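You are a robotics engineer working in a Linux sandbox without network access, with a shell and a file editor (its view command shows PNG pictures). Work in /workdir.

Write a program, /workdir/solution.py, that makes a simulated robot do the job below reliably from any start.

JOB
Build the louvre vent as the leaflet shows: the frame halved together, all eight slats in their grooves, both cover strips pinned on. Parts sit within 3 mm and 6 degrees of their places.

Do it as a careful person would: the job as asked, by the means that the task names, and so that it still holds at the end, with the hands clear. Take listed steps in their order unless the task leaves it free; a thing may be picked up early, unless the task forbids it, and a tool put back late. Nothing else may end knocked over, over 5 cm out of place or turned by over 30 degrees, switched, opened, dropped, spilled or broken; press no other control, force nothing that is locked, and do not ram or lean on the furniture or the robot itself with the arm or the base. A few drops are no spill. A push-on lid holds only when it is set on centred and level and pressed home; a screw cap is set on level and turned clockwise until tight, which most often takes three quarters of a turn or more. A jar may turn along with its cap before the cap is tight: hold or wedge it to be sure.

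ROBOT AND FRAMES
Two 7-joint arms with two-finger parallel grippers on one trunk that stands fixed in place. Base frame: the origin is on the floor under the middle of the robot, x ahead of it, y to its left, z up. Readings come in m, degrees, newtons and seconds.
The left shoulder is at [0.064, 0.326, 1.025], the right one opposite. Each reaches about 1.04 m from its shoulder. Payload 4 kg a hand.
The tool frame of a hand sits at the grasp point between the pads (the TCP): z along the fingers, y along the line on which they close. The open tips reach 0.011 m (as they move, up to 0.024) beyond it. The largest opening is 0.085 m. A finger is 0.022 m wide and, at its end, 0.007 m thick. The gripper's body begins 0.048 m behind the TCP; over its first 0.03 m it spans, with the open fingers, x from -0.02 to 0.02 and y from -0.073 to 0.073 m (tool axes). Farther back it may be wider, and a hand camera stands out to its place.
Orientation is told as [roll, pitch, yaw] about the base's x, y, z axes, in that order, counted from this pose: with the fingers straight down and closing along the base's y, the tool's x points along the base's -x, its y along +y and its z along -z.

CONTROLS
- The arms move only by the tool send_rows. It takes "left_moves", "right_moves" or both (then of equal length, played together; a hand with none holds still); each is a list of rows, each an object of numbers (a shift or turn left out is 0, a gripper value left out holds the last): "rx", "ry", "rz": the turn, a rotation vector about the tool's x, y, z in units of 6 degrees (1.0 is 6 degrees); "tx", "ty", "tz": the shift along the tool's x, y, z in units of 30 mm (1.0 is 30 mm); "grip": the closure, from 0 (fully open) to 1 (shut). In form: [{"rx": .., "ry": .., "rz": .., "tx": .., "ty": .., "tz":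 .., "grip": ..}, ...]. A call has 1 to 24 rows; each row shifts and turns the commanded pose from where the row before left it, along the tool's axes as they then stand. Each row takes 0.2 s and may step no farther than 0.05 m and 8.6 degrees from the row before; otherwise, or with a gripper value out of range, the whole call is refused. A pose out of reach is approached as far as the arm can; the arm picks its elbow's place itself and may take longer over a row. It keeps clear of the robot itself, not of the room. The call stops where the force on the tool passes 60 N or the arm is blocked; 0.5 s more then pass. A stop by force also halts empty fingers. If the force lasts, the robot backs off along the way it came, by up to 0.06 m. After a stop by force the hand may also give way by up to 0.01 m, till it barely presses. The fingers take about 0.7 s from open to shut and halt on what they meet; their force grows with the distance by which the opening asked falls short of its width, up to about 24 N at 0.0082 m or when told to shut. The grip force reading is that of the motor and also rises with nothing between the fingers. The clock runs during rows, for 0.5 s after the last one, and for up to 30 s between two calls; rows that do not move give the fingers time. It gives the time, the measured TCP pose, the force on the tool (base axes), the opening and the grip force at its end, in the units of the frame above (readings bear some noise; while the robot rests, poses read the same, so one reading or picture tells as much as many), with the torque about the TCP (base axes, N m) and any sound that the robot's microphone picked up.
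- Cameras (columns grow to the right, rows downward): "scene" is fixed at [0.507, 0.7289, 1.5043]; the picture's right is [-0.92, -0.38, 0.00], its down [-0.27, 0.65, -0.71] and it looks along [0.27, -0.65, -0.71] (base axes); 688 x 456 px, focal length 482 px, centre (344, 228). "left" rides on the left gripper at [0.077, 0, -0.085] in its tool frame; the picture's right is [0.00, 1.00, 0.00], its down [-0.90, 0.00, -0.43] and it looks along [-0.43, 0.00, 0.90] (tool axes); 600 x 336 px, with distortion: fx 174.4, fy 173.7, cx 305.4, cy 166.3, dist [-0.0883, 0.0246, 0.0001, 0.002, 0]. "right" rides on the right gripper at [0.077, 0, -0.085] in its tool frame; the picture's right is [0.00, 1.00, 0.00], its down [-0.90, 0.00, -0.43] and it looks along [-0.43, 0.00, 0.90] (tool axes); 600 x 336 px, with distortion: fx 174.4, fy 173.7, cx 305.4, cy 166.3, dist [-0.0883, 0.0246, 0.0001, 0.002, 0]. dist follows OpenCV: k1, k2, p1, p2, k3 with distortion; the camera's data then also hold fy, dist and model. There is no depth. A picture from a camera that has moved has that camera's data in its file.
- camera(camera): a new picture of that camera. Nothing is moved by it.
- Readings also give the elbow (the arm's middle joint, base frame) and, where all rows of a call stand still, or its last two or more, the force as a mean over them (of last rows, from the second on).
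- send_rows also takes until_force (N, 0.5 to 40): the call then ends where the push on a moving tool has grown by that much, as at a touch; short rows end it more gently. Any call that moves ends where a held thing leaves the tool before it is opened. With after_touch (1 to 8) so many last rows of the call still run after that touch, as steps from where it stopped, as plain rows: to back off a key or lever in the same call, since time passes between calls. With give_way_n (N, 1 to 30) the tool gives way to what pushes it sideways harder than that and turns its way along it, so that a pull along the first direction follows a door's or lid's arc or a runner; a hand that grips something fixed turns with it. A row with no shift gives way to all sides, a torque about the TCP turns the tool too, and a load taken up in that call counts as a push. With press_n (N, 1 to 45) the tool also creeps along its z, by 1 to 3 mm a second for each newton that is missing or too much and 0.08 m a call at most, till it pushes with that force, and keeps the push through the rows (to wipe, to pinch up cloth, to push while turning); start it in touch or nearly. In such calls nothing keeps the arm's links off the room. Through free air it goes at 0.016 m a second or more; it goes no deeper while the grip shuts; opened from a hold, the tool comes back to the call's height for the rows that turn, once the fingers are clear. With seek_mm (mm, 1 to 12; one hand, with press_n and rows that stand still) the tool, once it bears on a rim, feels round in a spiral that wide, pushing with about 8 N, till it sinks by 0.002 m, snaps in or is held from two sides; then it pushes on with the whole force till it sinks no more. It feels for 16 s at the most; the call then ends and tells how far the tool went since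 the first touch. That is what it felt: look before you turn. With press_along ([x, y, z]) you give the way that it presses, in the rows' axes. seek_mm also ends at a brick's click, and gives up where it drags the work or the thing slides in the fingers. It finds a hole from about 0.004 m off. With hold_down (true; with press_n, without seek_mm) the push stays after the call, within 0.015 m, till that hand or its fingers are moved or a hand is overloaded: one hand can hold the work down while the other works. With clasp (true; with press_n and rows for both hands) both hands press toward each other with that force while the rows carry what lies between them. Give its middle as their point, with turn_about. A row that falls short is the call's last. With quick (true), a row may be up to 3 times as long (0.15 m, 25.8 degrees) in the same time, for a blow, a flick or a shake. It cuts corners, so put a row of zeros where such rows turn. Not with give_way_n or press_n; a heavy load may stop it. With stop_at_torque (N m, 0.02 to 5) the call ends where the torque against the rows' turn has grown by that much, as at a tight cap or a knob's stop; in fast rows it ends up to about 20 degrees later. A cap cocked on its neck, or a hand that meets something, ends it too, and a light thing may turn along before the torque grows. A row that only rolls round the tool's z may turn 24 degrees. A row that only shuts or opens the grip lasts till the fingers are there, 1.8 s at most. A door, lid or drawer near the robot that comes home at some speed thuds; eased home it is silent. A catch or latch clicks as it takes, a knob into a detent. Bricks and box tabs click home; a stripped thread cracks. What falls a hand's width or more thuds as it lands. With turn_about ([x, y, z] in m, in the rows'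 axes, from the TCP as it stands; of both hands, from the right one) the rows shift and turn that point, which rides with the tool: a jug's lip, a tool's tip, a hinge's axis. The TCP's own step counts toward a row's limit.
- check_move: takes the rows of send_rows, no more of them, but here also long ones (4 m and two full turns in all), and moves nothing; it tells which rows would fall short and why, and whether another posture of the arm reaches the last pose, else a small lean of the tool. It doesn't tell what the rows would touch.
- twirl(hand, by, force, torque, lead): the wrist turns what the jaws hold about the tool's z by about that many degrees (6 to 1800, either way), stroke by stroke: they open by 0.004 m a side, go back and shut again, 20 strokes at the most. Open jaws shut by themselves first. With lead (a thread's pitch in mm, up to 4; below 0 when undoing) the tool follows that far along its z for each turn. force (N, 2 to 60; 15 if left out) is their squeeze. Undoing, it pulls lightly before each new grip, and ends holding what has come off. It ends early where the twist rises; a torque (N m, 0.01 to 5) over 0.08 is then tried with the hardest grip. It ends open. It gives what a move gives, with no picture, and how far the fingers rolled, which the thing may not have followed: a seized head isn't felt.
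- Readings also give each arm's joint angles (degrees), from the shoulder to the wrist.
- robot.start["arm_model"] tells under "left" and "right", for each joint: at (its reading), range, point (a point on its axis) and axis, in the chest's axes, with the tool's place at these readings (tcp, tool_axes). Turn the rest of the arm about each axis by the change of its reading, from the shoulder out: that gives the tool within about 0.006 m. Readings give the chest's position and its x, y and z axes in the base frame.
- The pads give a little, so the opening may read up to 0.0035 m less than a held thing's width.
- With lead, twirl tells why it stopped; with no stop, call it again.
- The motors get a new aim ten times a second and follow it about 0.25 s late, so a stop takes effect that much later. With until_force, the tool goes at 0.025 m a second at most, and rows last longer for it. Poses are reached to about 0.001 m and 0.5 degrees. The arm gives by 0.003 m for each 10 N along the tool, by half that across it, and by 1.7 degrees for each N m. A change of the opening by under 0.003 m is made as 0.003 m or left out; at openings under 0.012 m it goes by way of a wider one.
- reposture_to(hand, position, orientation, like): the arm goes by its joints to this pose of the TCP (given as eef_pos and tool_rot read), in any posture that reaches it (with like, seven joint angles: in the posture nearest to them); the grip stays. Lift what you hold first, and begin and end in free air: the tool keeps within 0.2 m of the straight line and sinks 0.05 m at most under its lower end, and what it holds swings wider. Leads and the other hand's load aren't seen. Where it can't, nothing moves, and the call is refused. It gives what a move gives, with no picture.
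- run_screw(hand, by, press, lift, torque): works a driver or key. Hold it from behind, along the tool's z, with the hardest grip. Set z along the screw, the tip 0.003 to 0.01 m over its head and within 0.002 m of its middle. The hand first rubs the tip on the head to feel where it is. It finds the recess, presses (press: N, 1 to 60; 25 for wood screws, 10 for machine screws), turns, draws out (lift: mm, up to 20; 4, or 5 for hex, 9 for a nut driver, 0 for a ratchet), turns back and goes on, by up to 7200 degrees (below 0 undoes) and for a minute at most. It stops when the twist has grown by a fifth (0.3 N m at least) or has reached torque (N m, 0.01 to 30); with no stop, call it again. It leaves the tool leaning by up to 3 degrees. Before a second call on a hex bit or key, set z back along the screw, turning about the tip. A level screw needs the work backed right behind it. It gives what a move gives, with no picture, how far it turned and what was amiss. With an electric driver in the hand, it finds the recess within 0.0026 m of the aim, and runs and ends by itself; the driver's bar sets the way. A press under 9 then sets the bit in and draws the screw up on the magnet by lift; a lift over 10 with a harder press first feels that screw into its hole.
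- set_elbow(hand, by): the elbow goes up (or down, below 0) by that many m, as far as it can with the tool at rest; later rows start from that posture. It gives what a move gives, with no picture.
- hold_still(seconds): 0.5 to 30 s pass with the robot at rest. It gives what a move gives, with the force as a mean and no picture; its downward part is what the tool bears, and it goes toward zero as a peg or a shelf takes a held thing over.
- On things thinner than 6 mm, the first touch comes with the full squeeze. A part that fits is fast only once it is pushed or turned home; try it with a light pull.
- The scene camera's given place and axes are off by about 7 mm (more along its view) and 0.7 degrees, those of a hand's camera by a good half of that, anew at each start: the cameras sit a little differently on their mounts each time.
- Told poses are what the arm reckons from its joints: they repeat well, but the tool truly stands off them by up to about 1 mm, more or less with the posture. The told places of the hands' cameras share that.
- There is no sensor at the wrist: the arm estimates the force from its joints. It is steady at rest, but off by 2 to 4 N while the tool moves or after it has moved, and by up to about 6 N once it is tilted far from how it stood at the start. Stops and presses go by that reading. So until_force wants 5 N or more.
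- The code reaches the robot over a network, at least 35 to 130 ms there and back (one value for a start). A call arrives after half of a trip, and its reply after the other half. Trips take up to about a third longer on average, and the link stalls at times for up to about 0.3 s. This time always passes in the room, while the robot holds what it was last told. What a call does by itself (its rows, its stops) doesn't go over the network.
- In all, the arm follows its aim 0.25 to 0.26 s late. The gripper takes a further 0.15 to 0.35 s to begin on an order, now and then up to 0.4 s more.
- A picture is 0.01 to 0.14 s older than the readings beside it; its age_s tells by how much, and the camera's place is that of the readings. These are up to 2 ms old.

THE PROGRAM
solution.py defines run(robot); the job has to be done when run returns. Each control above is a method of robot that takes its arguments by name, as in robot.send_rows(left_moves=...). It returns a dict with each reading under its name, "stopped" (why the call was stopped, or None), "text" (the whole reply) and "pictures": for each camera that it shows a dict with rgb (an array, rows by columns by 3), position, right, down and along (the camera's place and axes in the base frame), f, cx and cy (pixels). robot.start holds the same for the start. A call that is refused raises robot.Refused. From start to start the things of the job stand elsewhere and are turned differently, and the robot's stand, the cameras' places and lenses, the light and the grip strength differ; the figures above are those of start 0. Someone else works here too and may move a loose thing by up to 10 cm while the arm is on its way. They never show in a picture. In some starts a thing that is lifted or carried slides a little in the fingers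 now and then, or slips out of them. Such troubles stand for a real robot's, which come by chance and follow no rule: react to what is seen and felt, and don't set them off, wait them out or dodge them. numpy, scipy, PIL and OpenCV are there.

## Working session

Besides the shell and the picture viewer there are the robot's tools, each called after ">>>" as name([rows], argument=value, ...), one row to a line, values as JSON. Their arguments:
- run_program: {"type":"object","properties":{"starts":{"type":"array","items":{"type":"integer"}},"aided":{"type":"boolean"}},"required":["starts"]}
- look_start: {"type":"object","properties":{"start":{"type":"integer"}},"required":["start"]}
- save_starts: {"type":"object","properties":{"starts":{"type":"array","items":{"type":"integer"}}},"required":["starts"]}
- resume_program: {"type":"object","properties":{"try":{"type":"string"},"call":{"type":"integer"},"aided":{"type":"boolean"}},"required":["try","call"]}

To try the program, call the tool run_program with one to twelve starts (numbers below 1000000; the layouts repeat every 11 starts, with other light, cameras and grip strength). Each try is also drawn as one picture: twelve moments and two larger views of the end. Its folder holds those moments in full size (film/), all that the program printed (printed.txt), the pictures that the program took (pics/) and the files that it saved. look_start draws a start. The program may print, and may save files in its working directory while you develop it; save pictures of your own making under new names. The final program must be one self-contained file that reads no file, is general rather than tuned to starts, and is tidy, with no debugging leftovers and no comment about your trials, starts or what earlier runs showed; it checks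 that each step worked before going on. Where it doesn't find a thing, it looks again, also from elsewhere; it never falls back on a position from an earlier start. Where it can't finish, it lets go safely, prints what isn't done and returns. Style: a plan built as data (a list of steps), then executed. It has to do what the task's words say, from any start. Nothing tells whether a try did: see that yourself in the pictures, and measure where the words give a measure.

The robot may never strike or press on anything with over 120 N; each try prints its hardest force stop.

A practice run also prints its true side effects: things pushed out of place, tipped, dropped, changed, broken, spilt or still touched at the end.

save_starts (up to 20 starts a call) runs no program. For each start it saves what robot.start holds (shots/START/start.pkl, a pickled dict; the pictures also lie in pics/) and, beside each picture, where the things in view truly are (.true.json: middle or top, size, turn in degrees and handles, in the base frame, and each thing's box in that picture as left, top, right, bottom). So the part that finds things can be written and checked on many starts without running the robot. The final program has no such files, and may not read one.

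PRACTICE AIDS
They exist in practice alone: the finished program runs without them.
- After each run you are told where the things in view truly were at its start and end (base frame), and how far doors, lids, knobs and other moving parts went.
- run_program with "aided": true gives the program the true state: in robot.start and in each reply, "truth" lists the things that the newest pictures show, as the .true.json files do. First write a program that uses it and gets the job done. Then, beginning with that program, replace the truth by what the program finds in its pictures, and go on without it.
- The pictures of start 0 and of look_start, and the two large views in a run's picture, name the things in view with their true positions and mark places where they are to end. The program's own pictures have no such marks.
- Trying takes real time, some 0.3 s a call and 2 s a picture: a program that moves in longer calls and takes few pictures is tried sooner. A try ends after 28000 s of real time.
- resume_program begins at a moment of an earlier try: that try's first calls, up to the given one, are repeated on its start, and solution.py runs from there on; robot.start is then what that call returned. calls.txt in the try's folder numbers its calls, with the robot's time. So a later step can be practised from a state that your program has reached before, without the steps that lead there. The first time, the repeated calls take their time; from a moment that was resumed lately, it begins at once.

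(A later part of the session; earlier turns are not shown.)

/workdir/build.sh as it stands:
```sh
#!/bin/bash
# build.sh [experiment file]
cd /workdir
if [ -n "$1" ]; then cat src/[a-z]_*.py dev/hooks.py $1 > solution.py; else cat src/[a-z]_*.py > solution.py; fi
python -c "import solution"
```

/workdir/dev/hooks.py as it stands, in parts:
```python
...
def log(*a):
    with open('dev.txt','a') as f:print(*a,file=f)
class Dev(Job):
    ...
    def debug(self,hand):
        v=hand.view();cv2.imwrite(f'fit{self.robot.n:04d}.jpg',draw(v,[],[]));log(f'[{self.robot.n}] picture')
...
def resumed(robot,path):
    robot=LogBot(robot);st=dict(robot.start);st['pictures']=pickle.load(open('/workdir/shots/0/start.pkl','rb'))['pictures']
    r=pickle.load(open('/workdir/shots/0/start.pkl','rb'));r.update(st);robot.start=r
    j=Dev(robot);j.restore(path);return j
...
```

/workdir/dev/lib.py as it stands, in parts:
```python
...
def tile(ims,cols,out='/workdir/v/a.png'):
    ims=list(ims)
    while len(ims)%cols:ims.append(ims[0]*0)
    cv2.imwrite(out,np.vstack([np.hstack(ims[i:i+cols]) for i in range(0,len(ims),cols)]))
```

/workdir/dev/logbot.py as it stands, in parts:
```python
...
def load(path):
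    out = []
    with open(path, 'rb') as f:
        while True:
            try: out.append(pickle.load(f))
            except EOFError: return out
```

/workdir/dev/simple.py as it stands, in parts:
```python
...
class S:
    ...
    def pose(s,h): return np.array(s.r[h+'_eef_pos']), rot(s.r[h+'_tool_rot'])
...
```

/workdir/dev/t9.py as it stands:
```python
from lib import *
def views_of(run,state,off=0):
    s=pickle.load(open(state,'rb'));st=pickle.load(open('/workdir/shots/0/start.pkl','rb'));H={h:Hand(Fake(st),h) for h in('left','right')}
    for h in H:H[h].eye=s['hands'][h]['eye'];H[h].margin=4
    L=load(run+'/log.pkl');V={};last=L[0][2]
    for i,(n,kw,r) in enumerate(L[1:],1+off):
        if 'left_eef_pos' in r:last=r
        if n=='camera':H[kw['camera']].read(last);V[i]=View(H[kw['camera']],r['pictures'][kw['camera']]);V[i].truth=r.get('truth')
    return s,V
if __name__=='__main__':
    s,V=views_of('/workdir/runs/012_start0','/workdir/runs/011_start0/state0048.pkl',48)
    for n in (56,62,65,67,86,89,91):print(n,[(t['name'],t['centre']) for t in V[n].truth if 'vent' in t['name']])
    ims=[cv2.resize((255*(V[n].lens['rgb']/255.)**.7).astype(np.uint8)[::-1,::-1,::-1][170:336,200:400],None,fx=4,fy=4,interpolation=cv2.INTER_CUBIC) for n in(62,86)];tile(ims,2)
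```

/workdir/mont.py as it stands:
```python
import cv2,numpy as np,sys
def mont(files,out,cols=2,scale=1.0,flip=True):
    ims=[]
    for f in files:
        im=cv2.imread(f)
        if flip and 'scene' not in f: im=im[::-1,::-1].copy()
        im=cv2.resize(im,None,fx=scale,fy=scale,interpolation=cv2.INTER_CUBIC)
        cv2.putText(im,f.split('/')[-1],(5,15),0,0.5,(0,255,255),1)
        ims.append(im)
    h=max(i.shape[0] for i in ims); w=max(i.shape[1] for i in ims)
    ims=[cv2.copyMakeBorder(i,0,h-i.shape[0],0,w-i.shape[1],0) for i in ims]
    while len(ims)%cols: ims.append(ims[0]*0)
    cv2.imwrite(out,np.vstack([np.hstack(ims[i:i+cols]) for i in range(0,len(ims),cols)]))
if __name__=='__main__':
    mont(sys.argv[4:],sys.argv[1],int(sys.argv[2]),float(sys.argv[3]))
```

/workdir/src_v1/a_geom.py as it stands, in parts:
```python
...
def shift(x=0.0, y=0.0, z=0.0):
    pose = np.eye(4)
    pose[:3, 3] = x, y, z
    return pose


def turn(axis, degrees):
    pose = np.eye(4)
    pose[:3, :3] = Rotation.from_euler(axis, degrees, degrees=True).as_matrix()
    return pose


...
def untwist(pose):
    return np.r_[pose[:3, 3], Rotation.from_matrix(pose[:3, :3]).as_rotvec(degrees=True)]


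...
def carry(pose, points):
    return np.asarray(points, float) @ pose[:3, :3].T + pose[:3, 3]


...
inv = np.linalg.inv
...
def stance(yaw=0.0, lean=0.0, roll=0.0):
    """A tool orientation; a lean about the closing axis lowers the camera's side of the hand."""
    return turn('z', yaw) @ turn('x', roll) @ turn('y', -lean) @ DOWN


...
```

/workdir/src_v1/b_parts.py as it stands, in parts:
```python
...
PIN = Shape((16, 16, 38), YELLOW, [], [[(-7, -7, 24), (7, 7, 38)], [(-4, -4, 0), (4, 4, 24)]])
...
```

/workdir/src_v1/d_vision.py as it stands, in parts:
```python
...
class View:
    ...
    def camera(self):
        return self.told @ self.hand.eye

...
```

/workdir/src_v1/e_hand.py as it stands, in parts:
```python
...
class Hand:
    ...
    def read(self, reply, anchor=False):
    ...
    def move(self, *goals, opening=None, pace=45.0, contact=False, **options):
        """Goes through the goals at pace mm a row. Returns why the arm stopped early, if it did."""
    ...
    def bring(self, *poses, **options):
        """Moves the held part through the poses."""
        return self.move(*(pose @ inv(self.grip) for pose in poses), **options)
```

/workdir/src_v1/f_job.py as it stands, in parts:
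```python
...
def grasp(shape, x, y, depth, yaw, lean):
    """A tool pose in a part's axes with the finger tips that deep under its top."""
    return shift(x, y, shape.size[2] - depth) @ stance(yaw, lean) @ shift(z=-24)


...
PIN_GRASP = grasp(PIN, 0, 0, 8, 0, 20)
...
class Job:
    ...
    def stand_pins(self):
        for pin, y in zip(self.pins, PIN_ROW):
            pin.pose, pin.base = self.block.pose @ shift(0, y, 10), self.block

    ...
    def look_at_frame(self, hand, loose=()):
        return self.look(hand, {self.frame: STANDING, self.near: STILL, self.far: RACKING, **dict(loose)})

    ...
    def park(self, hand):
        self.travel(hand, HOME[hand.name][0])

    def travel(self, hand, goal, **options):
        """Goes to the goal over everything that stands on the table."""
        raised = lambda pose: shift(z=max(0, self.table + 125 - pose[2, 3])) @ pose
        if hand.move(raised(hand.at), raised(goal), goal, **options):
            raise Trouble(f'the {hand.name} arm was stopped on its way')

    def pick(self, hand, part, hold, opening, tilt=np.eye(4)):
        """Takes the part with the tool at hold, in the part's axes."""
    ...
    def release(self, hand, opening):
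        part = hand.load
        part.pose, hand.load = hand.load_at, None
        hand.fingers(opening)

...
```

```bash
cd /workdir && cat > dev/exp8.py <<'E'
def run(robot):
    j=resumed(robot,'/workdir/runs/015_start4/state0209.pkl');hand=j.left
    pin=j.pins[0];j.pick(hand,pin,PIN_GRASP,26);hand.move(shift(z=40)@hand.at,pace=10)
    spot=lambda x,y,z:shift(*carry(j.near.pose,(0,140,44+z)))@turn('z',-20)@shift(x,y)
    j.travel(hand,spot(0,0,15)@PIN_GRASP,pace=30);j.look_at_frame(hand)
    tr=lambda:[(t['centre'],t['tilt']) for t in j.robot.last['truth'] if 'pin' in t['name'] and t['centre'][1]<.25]+[t['centre'] for t in j.robot.last['truth'] if 'near' in t['name']]
    for x,y in [(0,0)]+[(0,v) for v in(1,-1,1.5,-1.5,2,-2,2.5,-2.5,3,-3)]+[(v,0) for v in(1,-1,1.5,-1.5,2,-2,2.5,-2.5,3,-3)]:
        hand.bring(spot(x,y,3),pace=5);a=untwist(inv(spot(0,0,0))@hand.load_at)[:3]
        hand.bring(spot(x,y,-6),pace=2,contact=True);log('PROBE',x,y,a,untwist(inv(spot(0,0,0))@hand.load_at)[:3],hand.force,tr())
        hand.bring(spot(x,y,3),pace=5)
    hand.bring(spot(0,0,3),pace=5);hand.bring(spot(0,0,-10),pace=2,contact=True);j.release(hand,26);hand.move(shift(z=60)@hand.at)
    c=shift(*j.frame.pose[:2,3],j.table+150)
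    L=c@shift(-25)@turn('x',-45)@shift(z=9)@stance(0,28)@shift(z=-24)
    R=c@shift(25)@turn('x',45)@shift(z=-2)@stance(0,0)@shift(z=-24)
    j.right.move(R,opening=42)
    j.left.move(L@shift(z=-50),opening=28);j.debug(j.left);j.debug(j.right)
    j.left.move(L,until_force=10);j.debug(j.left);j.debug(j.right);j.robot.camera(camera='scene');log(j.robot.last['text'])
    j.left.move(L@shift(z=-50));j.right.move(R@shift(z=-50))
    for h,g in((j.right,R@turn('z',170)),(j.left,shift(600,100,800)@stance(20,80))):
        rows=[dict(zip(('tx','ty','tz','rx','ry','rz'),(untwist(inv(h.pose)@g)/[30,30,30,6,6,6]).tolist()))]
        r=j.robot.check_move(**{h.name+'_moves':rows});log({k:v for k,v in r.items()})
    j.park(j.right);j.park(j.left)
E
./build.sh dev/exp8.py
```

```text
(no output)
```

>>> resume_program(try="015_start4", call=209, aided=true)

```text
start 4: the program ran to its end; ended at 434 s after 89 calls; force stops 0; side effects: none; picture: runs/018_start4/film.png
truly, at the start (base frame, m): far vent side middle [0.788, -0.019, 0.762], turned -77.0 degrees; near vent side middle [0.695, 0.014, 0.762], turned -85.0 degrees; vent end middle [0.679, -0.232, 0.762], turned -93.0 degrees; cover strip middle [0.85, -0.345, 0.746], turned 3.0 degrees; vent end middle [0.681, -0.276, 0.762], turned -90.0 degrees; cover strip middle [0.719, -0.443, 0.746], turned -16.0 degrees; louvre slat middle [0.769, 0.437, 0.769], turned -93.0 degrees; louvre slat middle [0.767, 0.408, 0.769], turned -93.0 degrees; louvre slat middle [0.765, 0.379, 0.769], turned -93.0 degrees; louvre slat middle [0.764, 0.35, 0.769], turned -93.0 degrees; louvre slat middle [0.762, 0.321, 0.769], turned -93.0 degrees; louvre slat middle [0.76, 0.292, 0.769], turned -93.0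 degrees; louvre slat middle [0.759, 0.263, 0.769], turned -93.0 degrees; louvre slat middle [0.757, 0.234, 0.769], turned -93.0 degrees; headed pin middle [0.575, 0.372, 0.769], turned -92.0 degrees; headed pin middle [0.574, 0.334, 0.769], turned -92.0 degrees
truly, at the end (base frame, m): far vent side middle [0.731, 0.037, 0.762], turned -95.0 degrees; near vent side middle [0.571, 0.051, 0.762], turned -95.0 degrees; vent end middle [0.663, 0.183, 0.762], turned -95.0 degrees; cover strip middle [0.85, -0.345, 0.746], turned 3.0 degrees; vent end middle [0.638, -0.096, 0.762], turned -95.0 degrees; cover strip middle [0.719, -0.443, 0.746], turned -16.0 degrees; louvre slat middle [0.641, -0.058, 0.764], turned -95.0 degrees; louvre slat middle [0.643, -0.029, 0.764], turned -95.0 degrees; louvre slat middle [0.646, 0.0, 0.764], turned -95.0 degrees; louvre slat middle [0.649, 0.029, 0.764], turned -95.0 degrees; louvre slat middle [0.652, 0.058, 0.764], turned -95.0 degrees; louvre slat middle [0.654, 0.087, 0.764], turned -95.0 degrees; louvre slat middle [0.659, 0.116, 0.764], turned -95.0 degrees; louvre slat middle [0.66, 0.145, 0.764], turned -95.0 degrees; headed pin middle [0.575, 0.372, 0.769], turned -92.0 degrees; headed pin middle [0.574, 0.334, 0.769], turned -92.0 degrees
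```

```bash
cd /workdir && grep -E "PROBE" runs/018_start4/dev.txt | cut -c1-200; tail -42 runs/018_start4/dev.txt | cut -c1-900; ls runs/018_start4/pics | tail -8
```

```text
PROBE 0 0 [-0.58 -0.49  3.27] [-0.24 -0.54 -6.62] [-1.3  2.6  2.1] [[0.572, 0.052, 0.762]]
PROBE 0 1 [-0.01  0.89  2.78] [-0.29  0.54 -6.42] [-1.5  0.9  0.1] [[0.572, 0.052, 0.762]]
PROBE 0 -1 [-0.65 -1.08  2.48] [-0.42 -0.57 -6.22] [-1.5  1.2  1.8] [[0.572, 0.052, 0.762]]
PROBE 0 1.5 [0.07 1.65 2.68] [ 2.61  1.47 -0.13] [-2.   3.3 10.7] [[0.572, 0.052, 0.762]]
PROBE 0 -1.5 [ 0.43 -1.86  2.78] [ 0.38 -1.36 -6.42] [-0.3  2.   1.8] [[0.572, 0.052, 0.762]]
PROBE 0 2 [-0.15  2.08  2.68] [ 2.52  2.23 -0.25] [-1.7  3.1 11. ] [[0.572, 0.052, 0.762]]
PROBE 0 -2 [ 0.14 -1.47  2.48] [ 0.11 -1.7  -6.62] [-0.6  1.2  0.5] [[0.572, 0.052, 0.762]]
PROBE 0 2.5 [0.03 2.65 2.58] [ 2.38  2.83 -0.2 ] [-2.6  0.5  8.6] [[0.572, 0.052, 0.762]]
PROBE 0 -2.5 [ 0.19 -2.1   2.81] [ 0.24 -1.94 -6.7 ] [-1.3  2.8  1.3] [[0.572, 0.052, 0.762]]
PROBE 0 3 [0.33 3.28 2.71] [ 2.18  3.32 -0.2 ] [-1.9  1.2 11.5] [[0.571, 0.052, 0.762]]
PROBE 0 -3 [ 0.18 -2.95  2.21] [ 0.44 -2.16 -5.87] [-0.6  1.8  0.7] [[0.571, 0.052, 0.762]]
PROBE 1 0 [ 0.8  -0.04  2.51] [ 3.59  0.43 -0.51] [-1.1  3.5 10.5] [[0.571, 0.051, 0.762]]
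PROBE -1 0 [-0.82 -0.01  2.41] [ 1.83 -0.05 -0.5 ] [-0.7  2.4 11.2] [[0.571, 0.051, 0.762]]
PROBE 1.5 0 [1.68 0.16 2.51] [ 4.66  0.45 -1.1 ] [-0.4  3.5  9.1] [[0.571, 0.051, 0.762]]
PROBE -1.5 0 [-1.76  0.06  2.71] [ 1.21  0.54 -1.51] [1.5 2.6 9.3] [[0.571, 0.051, 0.762]]
PROBE 2 0 [ 2.35 -0.05  2.29] [ 4.54  0.32 -1.63] [ 1.1  2.5 10. ] [[0.571, 0.051, 0.762]]
PROBE -2 0 [-2.22  0.29  2.9 ] [-0.01 -0.1  -2.74] [-0.5  2.4  7.1] [[0.571, 0.051, 0.762]]
PROBE 2.5 0 [2.37 0.17 2.39] [ 4.67  0.22 -3.05] [-1.4  2.   5.9] [[0.571, 0.051, 0.762]]
PROBE -2.5 0 [-2.43  0.    2.1 ] [-1.36 -0.12 -3.17] [-0.3  1.6  3.6] [[0.571, 0.051, 0.762]]
PROBE 3 0 [ 3.06 -0.54  2.59] [ 4.48  0.2  -3.78] [-0.1  1.6  6. ] [[0.571, 0.051, 0.762]]
PROBE -3 0 [-3.33  0.33  2.  ] [-2.12 -0.04 -4.09] [-2.2  2.3  3.5] [[0.571, 0.051, 0.762]]
[262]   move left [576.3 194.  840.2] err [ 0.02 -0.49  0.85  0.12 -0.05 -0.01] F [-1.6 -1.2  2. ] w 16.0 st 441 
[263]   move left [579.8 193.3 840.3] err [-0.04  0.05  0.77  0.12 -0.05 -0.01] F [-2.2  1.2  1.9] w 16.0 st 444 
[264]   move left [581.5 192.9 836.3] err [-3.37  0.26 -3.33 -0.05 -0.55  0.09] F [ 1.1  2.5 10. ] w 16.0 st 442 
PROBE 2 0 [ 2.35 -0.05  2.29] [ 4.54  0.32 -1.63] [ 1.1  2.5 10. ] [[0.571, 0.051, 0.762]]
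[265]   move left [580.3 193.5 840.5] err [-0.48  0.41  0.72  0.08 -0.05 -0.1 ] F [-0.6  0.7  0.8] w 16.0 st 445 
[266]   move left [575.6 195.1 840.9] err [ 0.28  0.31  0.01  0.02 -0.05 -0.01] F [-0.8  1.5  2.3] w 16.0 st 440 
[267]   move left [577.2 194.1 835.2] err [-2.58 -0.08 -2.46  0.02 -0.45 -0.01] F [-0.5  2.4  7.1] w 16.0 st 438 
PROBE -2 0 [-2.22  0.29  2.9 ] [-0.01 -0.1  -2.74] [-0.5  2.4  7.1] [[0.571, 0.051, 0.762]]
[268]   move left [575.7 194.7 840.7] err [ 0.14 -0.03  0.28  0.02 -0.05 -0.01] F [-0.2  1.2  0.1] w 16.0 st 440 
[269]   move left [579.9 193.5 840.4] err [ 0.38  0.28  0.52  0.12 -0.05 -0.01] F [-1.4  2.   1. ] w 16.0 st 444 
[270]   move left [581.7 192.8 834.9] err [-2.63  0.23 -2.11  0.02 -0.45 -0.01] F [-1.4  2.   5.9] w 16.0 st 443 
PROBE 2.5 0 [2.37 0.17 2.39] [ 4.67  0.22 -3.05] [-1.4  2.   5.9] [[0.571, 0.051, 0.762]]
[271]   move left [580.5 193.4 840.5] err [-0.22  0.39  0.63  0.12 -0.05 -0.01] F [-1.1  1.4  1.3] w 16.0 st 445 
[272]   move left [575.3 194.9 840.1] err [ 0.29  0.02  0.86  0.02 -0.05 -0.01] F [-0.8  1.9  0.6] w 16.0 st 439 
[273]   move left [576.1 194.5 834.8] err [-1.81 -0.08 -2.31  0.05 -0.25  0.09] F [-0.3  1.6  3.6] w 16.0 st 438 
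PROBE -2.5 0 [-2.43  0.    2.1 ] [-1.36 -0.12 -3.17] [-0.3  1.6  3.6] [[0.571, 0.051, 0.762]]
[274]   move left [575.5 194.9 840.4] err [ 0.01  0.09  0.64  0.02 -0.05 -0.01] F [ 0.   0.9 -1. ] w 16.0 st 440 
[275]   move left [580.3 192.6 840.6] err [ 0.13 -0.43  0.39  0.12 -0.05 -0.01] F [-1.5  0.   0.9] w 16.0 st 445 
[276]   move left [581.7 192.8 834.2] err [-1.92  0.23 -1.62  0.05 -0.25  0.09] F [-0.1  1.6  6. ] w 16.0 st 444 
PROBE 3 0 [ 3.06 -0.54  2.59] [ 4.48  0.2  -3.78] [-0.1  1.6  6. ] [[0.571, 0.051, 0.762]]
[277]   move left [581.1 192.7 840.9] err [-0.64 -0.07  0.36  0.12 -0.05 -0.01] F [-0.8  0.9  1.4] w 16.0 st 446 
[278]   move left [574.6 195.6 840. ] err [ 0.7   0.44  0.82  0.12 -0.05 -0.01] F [-1.   1.7  0.6] w 16.0 st 439 
[279]   move left [575.5 194.8 833.9] err [-1.34 -0.01 -1.52  0.05 -0.15  0.09] F [-2.2  2.3  3.5] w 16.0 st 438 
PROBE -3 0 [-3.33  0.33  2.  ] [-2.12 -0.04 -4.09] [-2.2  2.3  3.5] [[0.571, 0.051, 0.762]]
[280]   move left [574.8 195.1 840.6] err [ 0.15  0.04  0.38  0.12 -0.05 -0.01] F [-2.1  1.5  1.5] w 16.0 st 439 
[281]   move left [578.  193.9 840.7] err [-0.27  0.    0.43  0.12 -0.05 -0.01] F [-2.   2.9  1. ] w 16.0 st 442 
[282]   move left [579.6 193.3 832.7] err [-3.58 -0.01 -3.68 -0.05 -0.55  0.09] F [0.4 0.5 8.2] w 16.0 st 439 
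[284]   move left [576.9 194.3 887.7] err [ 0.78  0.02  0.05 -0.12  0.05  0.18] F [-0.4  1.2 -0.7] w 25.6 st 455 
[285]   move right [676.6  26.3 907.9] err [-0.78 -0.37 -2.24  0.02 -0.03  0.11] F [-2.3  1.5  0.6] w 42.4 st 639 
[286]   move left [591.9  96.7 943.9] err [-1.06  0.07 -0.15 -0.15  0.11  0.04] F [-0.9  4.6  1.6] w 28.8 st 405 
[287] picture
[288] picture
[289]   move left [614.9  64.2 911.8] err [ 0.11 -0.19  0.98  0.02  0.25  0.16] F [-1.3  2.7  1. ] w 28.8 st 424 
[290] picture
[291] picture
taken
[293]   move left [591.1  96.  943.5] err [ 0.01 -0.15  0.16 -0.11  0.12  0.17] F [-2.   2.9  2.2] w 28.8 st 404 
[294]   move right [675.2  -6.7 941.5] err [ 0.64  0.07  0.67  0.02  0.19 -0.24] F [-1.   0.6  2.1] w 42.4 st 639 
{'stopped': None, 'text': 'every row is in reach', 'every row is in reach': '', 'truth': [{'name': 'far vent side', 'centre': [0.731, 0.037, 0.762], 'size': [0.328, 0.02, 0.044], 'yaw': -95.0, 'tilt': 0, 'foot_top_z': [0.74, 0.784]}, {'name': 'near vent side', 'centre': [0.571, 0.051, 0.762], 'size': [0.328, 0.02, 0.044], 'yaw': -95.0, 'tilt': 0, 'foot_top_z': [0.74, 0.784]}, {'name': 'vent end', 'centre': [0.663, 0.183, 0.762], 'size': [0.02, 0.208, 0.044], 'yaw': -95.0, 'tilt': 0, 'foot_top_z': [0.74, 0.784]}, {'name': 'cover strip', 'centre': [0.85, -0.345, 0.746], 'size': [0.328, 0.026, 0.012], 'yaw': 3.0, 'tilt': 0, 'foot_top_z': [0.74, 0.752]}, {'name': 'vent end', 'centre': [0.638, -0.096, 0.762], 'size': [0.02, 0.208, 0.044], 'yaw': -95.0, 'tilt': 0, 'foot_top_z': [0.74, 0.784]}, {'name': 'cover strip', 'centre': [0.719, -0.443, 0.746], 'size': [0.328, 0.026, 0.012], 'yaw': -16.0
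{'stopped': None, 'text': 'every row is in reach', 'every row is in reach': '', 'truth': [{'name': 'far vent side', 'centre': [0.731, 0.037, 0.762], 'size': [0.328, 0.02, 0.044], 'yaw': -95.0, 'tilt': 0, 'foot_top_z': [0.74, 0.784]}, {'name': 'near vent side', 'centre': [0.571, 0.051, 0.762], 'size': [0.328, 0.02, 0.044], 'yaw': -95.0, 'tilt': 0, 'foot_top_z': [0.74, 0.784]}, {'name': 'vent end', 'centre': [0.663, 0.183, 0.762], 'size': [0.02, 0.208, 0.044], 'yaw': -95.0, 'tilt': 0, 'foot_top_z': [0.74, 0.784]}, {'name': 'cover strip', 'centre': [0.85, -0.345, 0.746], 'size': [0.328, 0.026, 0.012], 'yaw': 3.0, 'tilt': 0, 'foot_top_z': [0.74, 0.752]}, {'name': 'vent end', 'centre': [0.638, -0.096, 0.762], 'size': [0.02, 0.208, 0.044], 'yaw': -95.0, 'tilt': 0, 'foot_top_z': [0.74, 0.784]}, {'name': 'cover strip', 'centre': [0.719, -0.443, 0.746], 'size': [0.328, 0.026, 0.012], 'yaw': -16.0
[297]   move right [ 480.2 -399.8 1020.9] err [ 0.1   0.19 -0.68  0.08 -0.14  0.  ] F [-0.8  0.1  0.9] w 42.4 st 523 
[298]   move left [ 479.3  360.3 1019.9] err [ 0.44  0.47  0.11  0.27 -0.14 -0.1 ] F [0.3 1.8 2.7] w 28.8 st 517 
327_right.json
327_right.png
329_left.json
329_left.png
330_right.json
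330_right.png
331_scene.json
331_scene.png
```

```bash
cd /workdir && python mont.py v/a.png 3 1 runs/018_start4/pics/{329_left,330_right,331_scene}.png; cat > dev/exp9.py <<'E'
def run(robot):
    j=resumed(robot,'/workdir/runs/015_start4/state0209.pkl');hand=j.left
    tr=lambda:[(t['centre'],t['tilt']) for t in j.robot.last['truth'] if 'pin' in t['name']]
    k=0
    for depth,lean in((8,20),(13,20),(16,20),(13,0)):
        for off in(0,1,-1,.5):
            pin=j.pins[2+k%2];k+=1
            G=grasp(PIN,0,off,depth,0,lean);j.stand_pins()
            j.pick(hand,pin,G,24);a=tr();p=hand.at;hand.move(shift(z=30)@p,pace=10)
            log('PICK',depth,lean,off,a,tr(),hand.width);j.debug(hand)
            if off==0 and depth==13 and lean==0:
                hand.move(shift(z=80)@p,shift(600,100,860)@stance(0,0));j.debug(hand)
                c=carry(hand.load.pose,(0,0,15))
                j.right.move(shift(*c)@stance(90,-0)@turn('y',0)@shift(0,0,0)@inv(shift(0,0,0)) if False else shift(c[0],c[1]-150,c[2]+120)@stance(-90,-55),opening=85)
                j.right.move(shift(*c)@stance(-90,-55)@shift(-77,0,85)@shift(z=-135));j.debug(j.right)
                j.right.move(shift(c[0],c[1]-150,c[2]+120)@stance(-90,-55));j.park(j.right)
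                hand.move(shift(z=80)@p,shift(z=30)@p)
            hand.move(shift(z=3)@p,pace=5,contact=True);j.release(hand,24);hand.move(shift(z=40)@hand.at)
E
./build.sh dev/exp9.py
```

```text
(no output)
```

View /workdir/v/a.png

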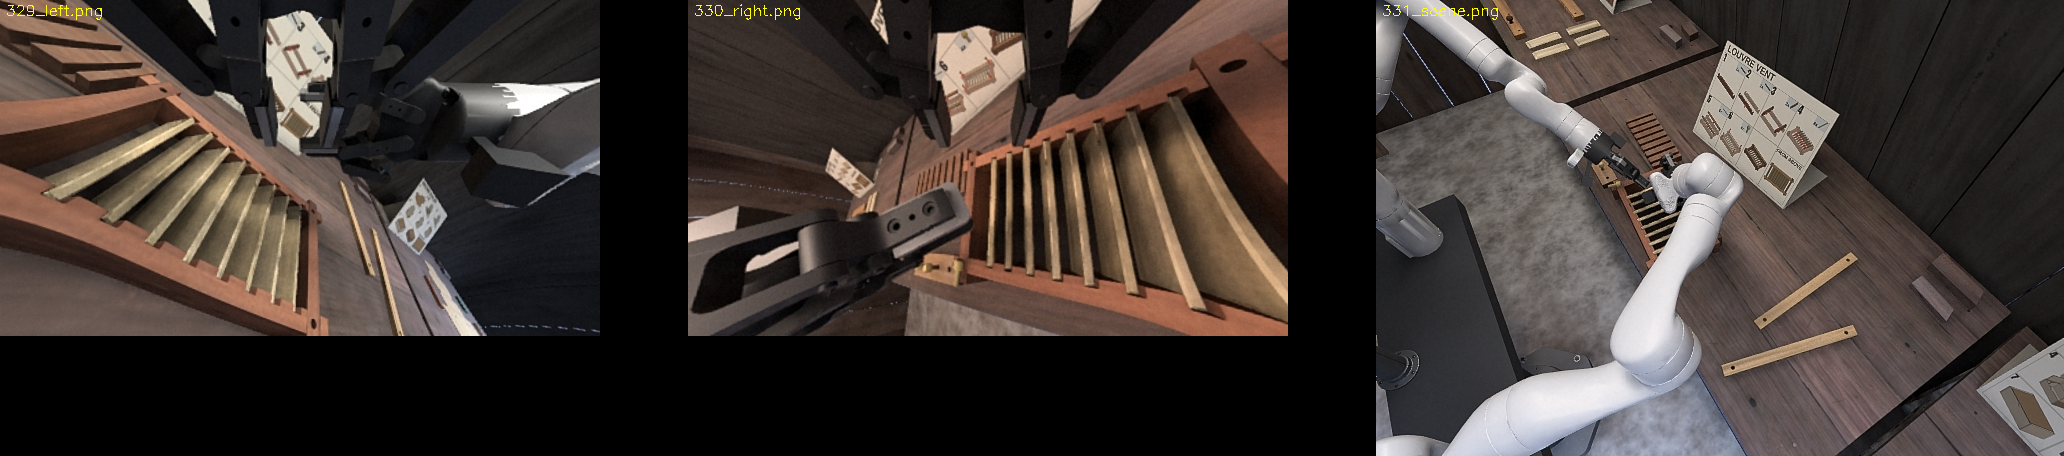

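>>> resume_program(try="015_start4", call=209, aided=true)

```text
start 4: the program ran to its end; ended at 510 s after 168 calls; force stops 0; side effects: none; picture: runs/019_start4/film.png
truly, at the start (base frame, m): far vent side middle [0.788, -0.019, 0.762], turned -77.0 degrees; near vent side middle [0.695, 0.014, 0.762], turned -85.0 degrees; vent end middle [0.679, -0.232, 0.762], turned -93.0 degrees; cover strip middle [0.85, -0.345, 0.746], turned 3.0 degrees; vent end middle [0.681, -0.276, 0.762], turned -90.0 degrees; cover strip middle [0.719, -0.443, 0.746], turned -16.0 degrees; louvre slat middle [0.769, 0.437, 0.769], turned -93.0 degrees; louvre slat middle [0.767, 0.408, 0.769], turned -93.0 degrees; louvre slat middle [0.765, 0.379, 0.769], turned -93.0 degrees; louvre slat middle [0.764, 0.35, 0.769], turned -93.0 degrees; louvre slat middle [0.762, 0.321, 0.769], turned -93.0 degrees; louvre slat middle [0.76, 0.292, 0.769], turned -93.0 degrees; louvre slat middle [0.759, 0.263, 0.769], turned -93.0 degrees; louvre slat middle [0.757, 0.234, 0.769], turned -93.0 degrees; headed pin middle [0.575, 0.372, 0.769], turned -92.0 degrees; headed pin middle [0.574, 0.334, 0.769], turned -92.0 degrees
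truly, at the end (base frame, m): far vent side middle [0.731, 0.037, 0.762], turned -96.0 degrees; near vent side middle [0.572, 0.053, 0.762], turned -96.0 degrees; vent end middle [0.665, 0.184, 0.762], turned -96.0 degrees; cover strip middle [0.85, -0.345, 0.746], turned 3.0 degrees; vent end middle [0.638, -0.095, 0.762], turned -96.0 degrees; cover strip middle [0.719, -0.443, 0.746], turned -16.0 degrees; louvre slat middle [0.641, -0.056, 0.764], turned -96.0 degrees; louvre slat middle [0.644, -0.027, 0.764], turned -96.0 degrees; louvre slat middle [0.647, 0.001, 0.764], turned -96.0 degrees; louvre slat middle [0.649, 0.03, 0.764], turned -96.0 degrees; louvre slat middle [0.652, 0.059, 0.764], turned -96.0 degrees; louvre slat middle [0.655, 0.088, 0.764], turned -96.0 degrees; louvre slat middle [0.66, 0.117, 0.764], turned -96.0 degrees; louvre slat middle [0.662, 0.146, 0.764], turned -96.0 degrees; headed pin middle [0.578, 0.378, 0.769], turned -83.0 degrees; headed pin middle [0.575, 0.339, 0.769], turned -92.0 degrees
```

```bash
cd /workdir && grep -E "PICK|picture" runs/019_start4/dev.txt | cut -c1-200 | paste - - | head -20; cat > dev/t13.py <<'E'
from t9 import *
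s,V=views_of('/workdir/runs/019_start4','/workdir/runs/015_start4/state0209.pkl',209)
N=[int(x) for x in re.findall(r'\[(\d+)\] picture',open('/workdir/runs/019_start4/dev.txt').read())]
g=lambda v:cv2.resize((255*(v.lens['rgb']/255.)**.7).astype(np.uint8)[::-1,::-1,::-1][105:205,260:330],None,fx=4,fy=4,interpolation=cv2.INTER_CUBIC)
tile([g(V[n]) for n in N],6)
cv2.imwrite('/workdir/v/b.png',cv2.resize([V[n] for n in N if V[n].hand.name=='right'][0].lens['rgb'][::-1,::-1,::-1],None,fx=3,fy=3,interpolation=cv2.INTER_CUBIC))
E
cd dev; python t13.py
```

```text
PICK 8 20 0 [([0.575, 0.372, 0.769], 0), ([0.574, 0.334, 0.769], 1)] [([0.575, 0.372, 0.769], 0), ([0.574, 0.334, 0.799], 1)] 16.0	[216] picture
PICK 8 20 1 [([0.575, 0.373, 0.769], 2), ([0.575, 0.334, 0.769], 0)] [([0.575, 0.373, 0.799], 2), ([0.575, 0.334, 0.769], 0)] 16.0	[226] picture
PICK 8 20 -1 [([0.575, 0.372, 0.769], 0), ([0.575, 0.334, 0.769], 2)] [([0.575, 0.373, 0.769], 0), ([0.574, 0.334, 0.8], 2)] 16.0	[236] picture
PICK 8 20 0.5 [([0.576, 0.373, 0.769], 2), ([0.575, 0.334, 0.769], 0)] [([0.576, 0.373, 0.799], 2), ([0.575, 0.334, 0.769], 0)] 16.0	[246] picture
PICK 13 20 0 [([0.576, 0.373, 0.769], 0), ([0.575, 0.335, 0.769], 3)] [([0.576, 0.372, 0.769], 0), ([0.575, 0.335, 0.799], 3)] 16.299999999999997	[256] picture
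PICK 13 20 1 [([0.577, 0.374, 0.769], 3), ([0.575, 0.335, 0.769], 0)] [([0.578, 0.374, 0.799], 3), ([0.575, 0.335, 0.769], 0)] 16.0	[266] picture
PICK 13 20 -1 [([0.577, 0.373, 0.769], 0), ([0.575, 0.335, 0.769], 0)] [([0.577, 0.373, 0.769], 0), ([0.575, 0.335, 0.799], 0)] 16.0	[276] picture
PICK 13 20 0.5 [([0.577, 0.374, 0.769], 2), ([0.575, 0.335, 0.769], 0)] [([0.576, 0.374, 0.799], 2), ([0.575, 0.335, 0.769], 0)] 16.0	[286] picture
PICK 16 20 0 [([0.577, 0.374, 0.769], 0), ([0.575, 0.336, 0.769], 2)] [([0.577, 0.374, 0.769], 0), ([0.575, 0.337, 0.799], 1)] 16.0	[296] picture
PICK 16 20 1 [([0.577, 0.376, 0.769], 0), ([0.576, 0.339, 0.769], 2)] [([0.578, 0.375, 0.798], 0), ([0.574, 0.338, 0.769], 2)] 15.7	[306] picture
PICK 16 20 -1 [([0.578, 0.375, 0.769], 1), ([0.575, 0.338, 0.769], 1)] [([0.578, 0.376, 0.769], 0), ([0.575, 0.338, 0.799], 1)] 16.0	[316] picture
PICK 16 20 0.5 [([0.578, 0.377, 0.769], 0), ([0.575, 0.339, 0.769], 0)] [([0.578, 0.377, 0.799], 0), ([0.575, 0.339, 0.769], 0)] 15.7	[326] picture
PICK 13 0 0 [([0.579, 0.377, 0.769], 0), ([0.575, 0.34, 0.769], 3)] [([0.578, 0.377, 0.769], 0), ([0.576, 0.34, 0.799], 3)] 16.299999999999997	[336] picture
[338] picture	[341] picture
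PICK 13 0 1 [([0.578, 0.378, 0.769], 2), ([0.575, 0.339, 0.769], 0)] [([0.578, 0.379, 0.8], 2), ([0.575, 0.339, 0.769], 0)] 16.0	[354] picture
PICK 13 0 -1 [([0.578, 0.378, 0.769], 0), ([0.575, 0.339, 0.769], 1)] [([0.578, 0.378, 0.769], 0), ([0.575, 0.34, 0.8], 1)] 16.0	[364] picture
PICK 13 0 0.5 [([0.578, 0.378, 0.769], 2), ([0.575, 0.339, 0.769], 0)] [([0.578, 0.379, 0.799], 2), ([0.575, 0.339, 0.769], 0)] 16.0	[374] picture
```

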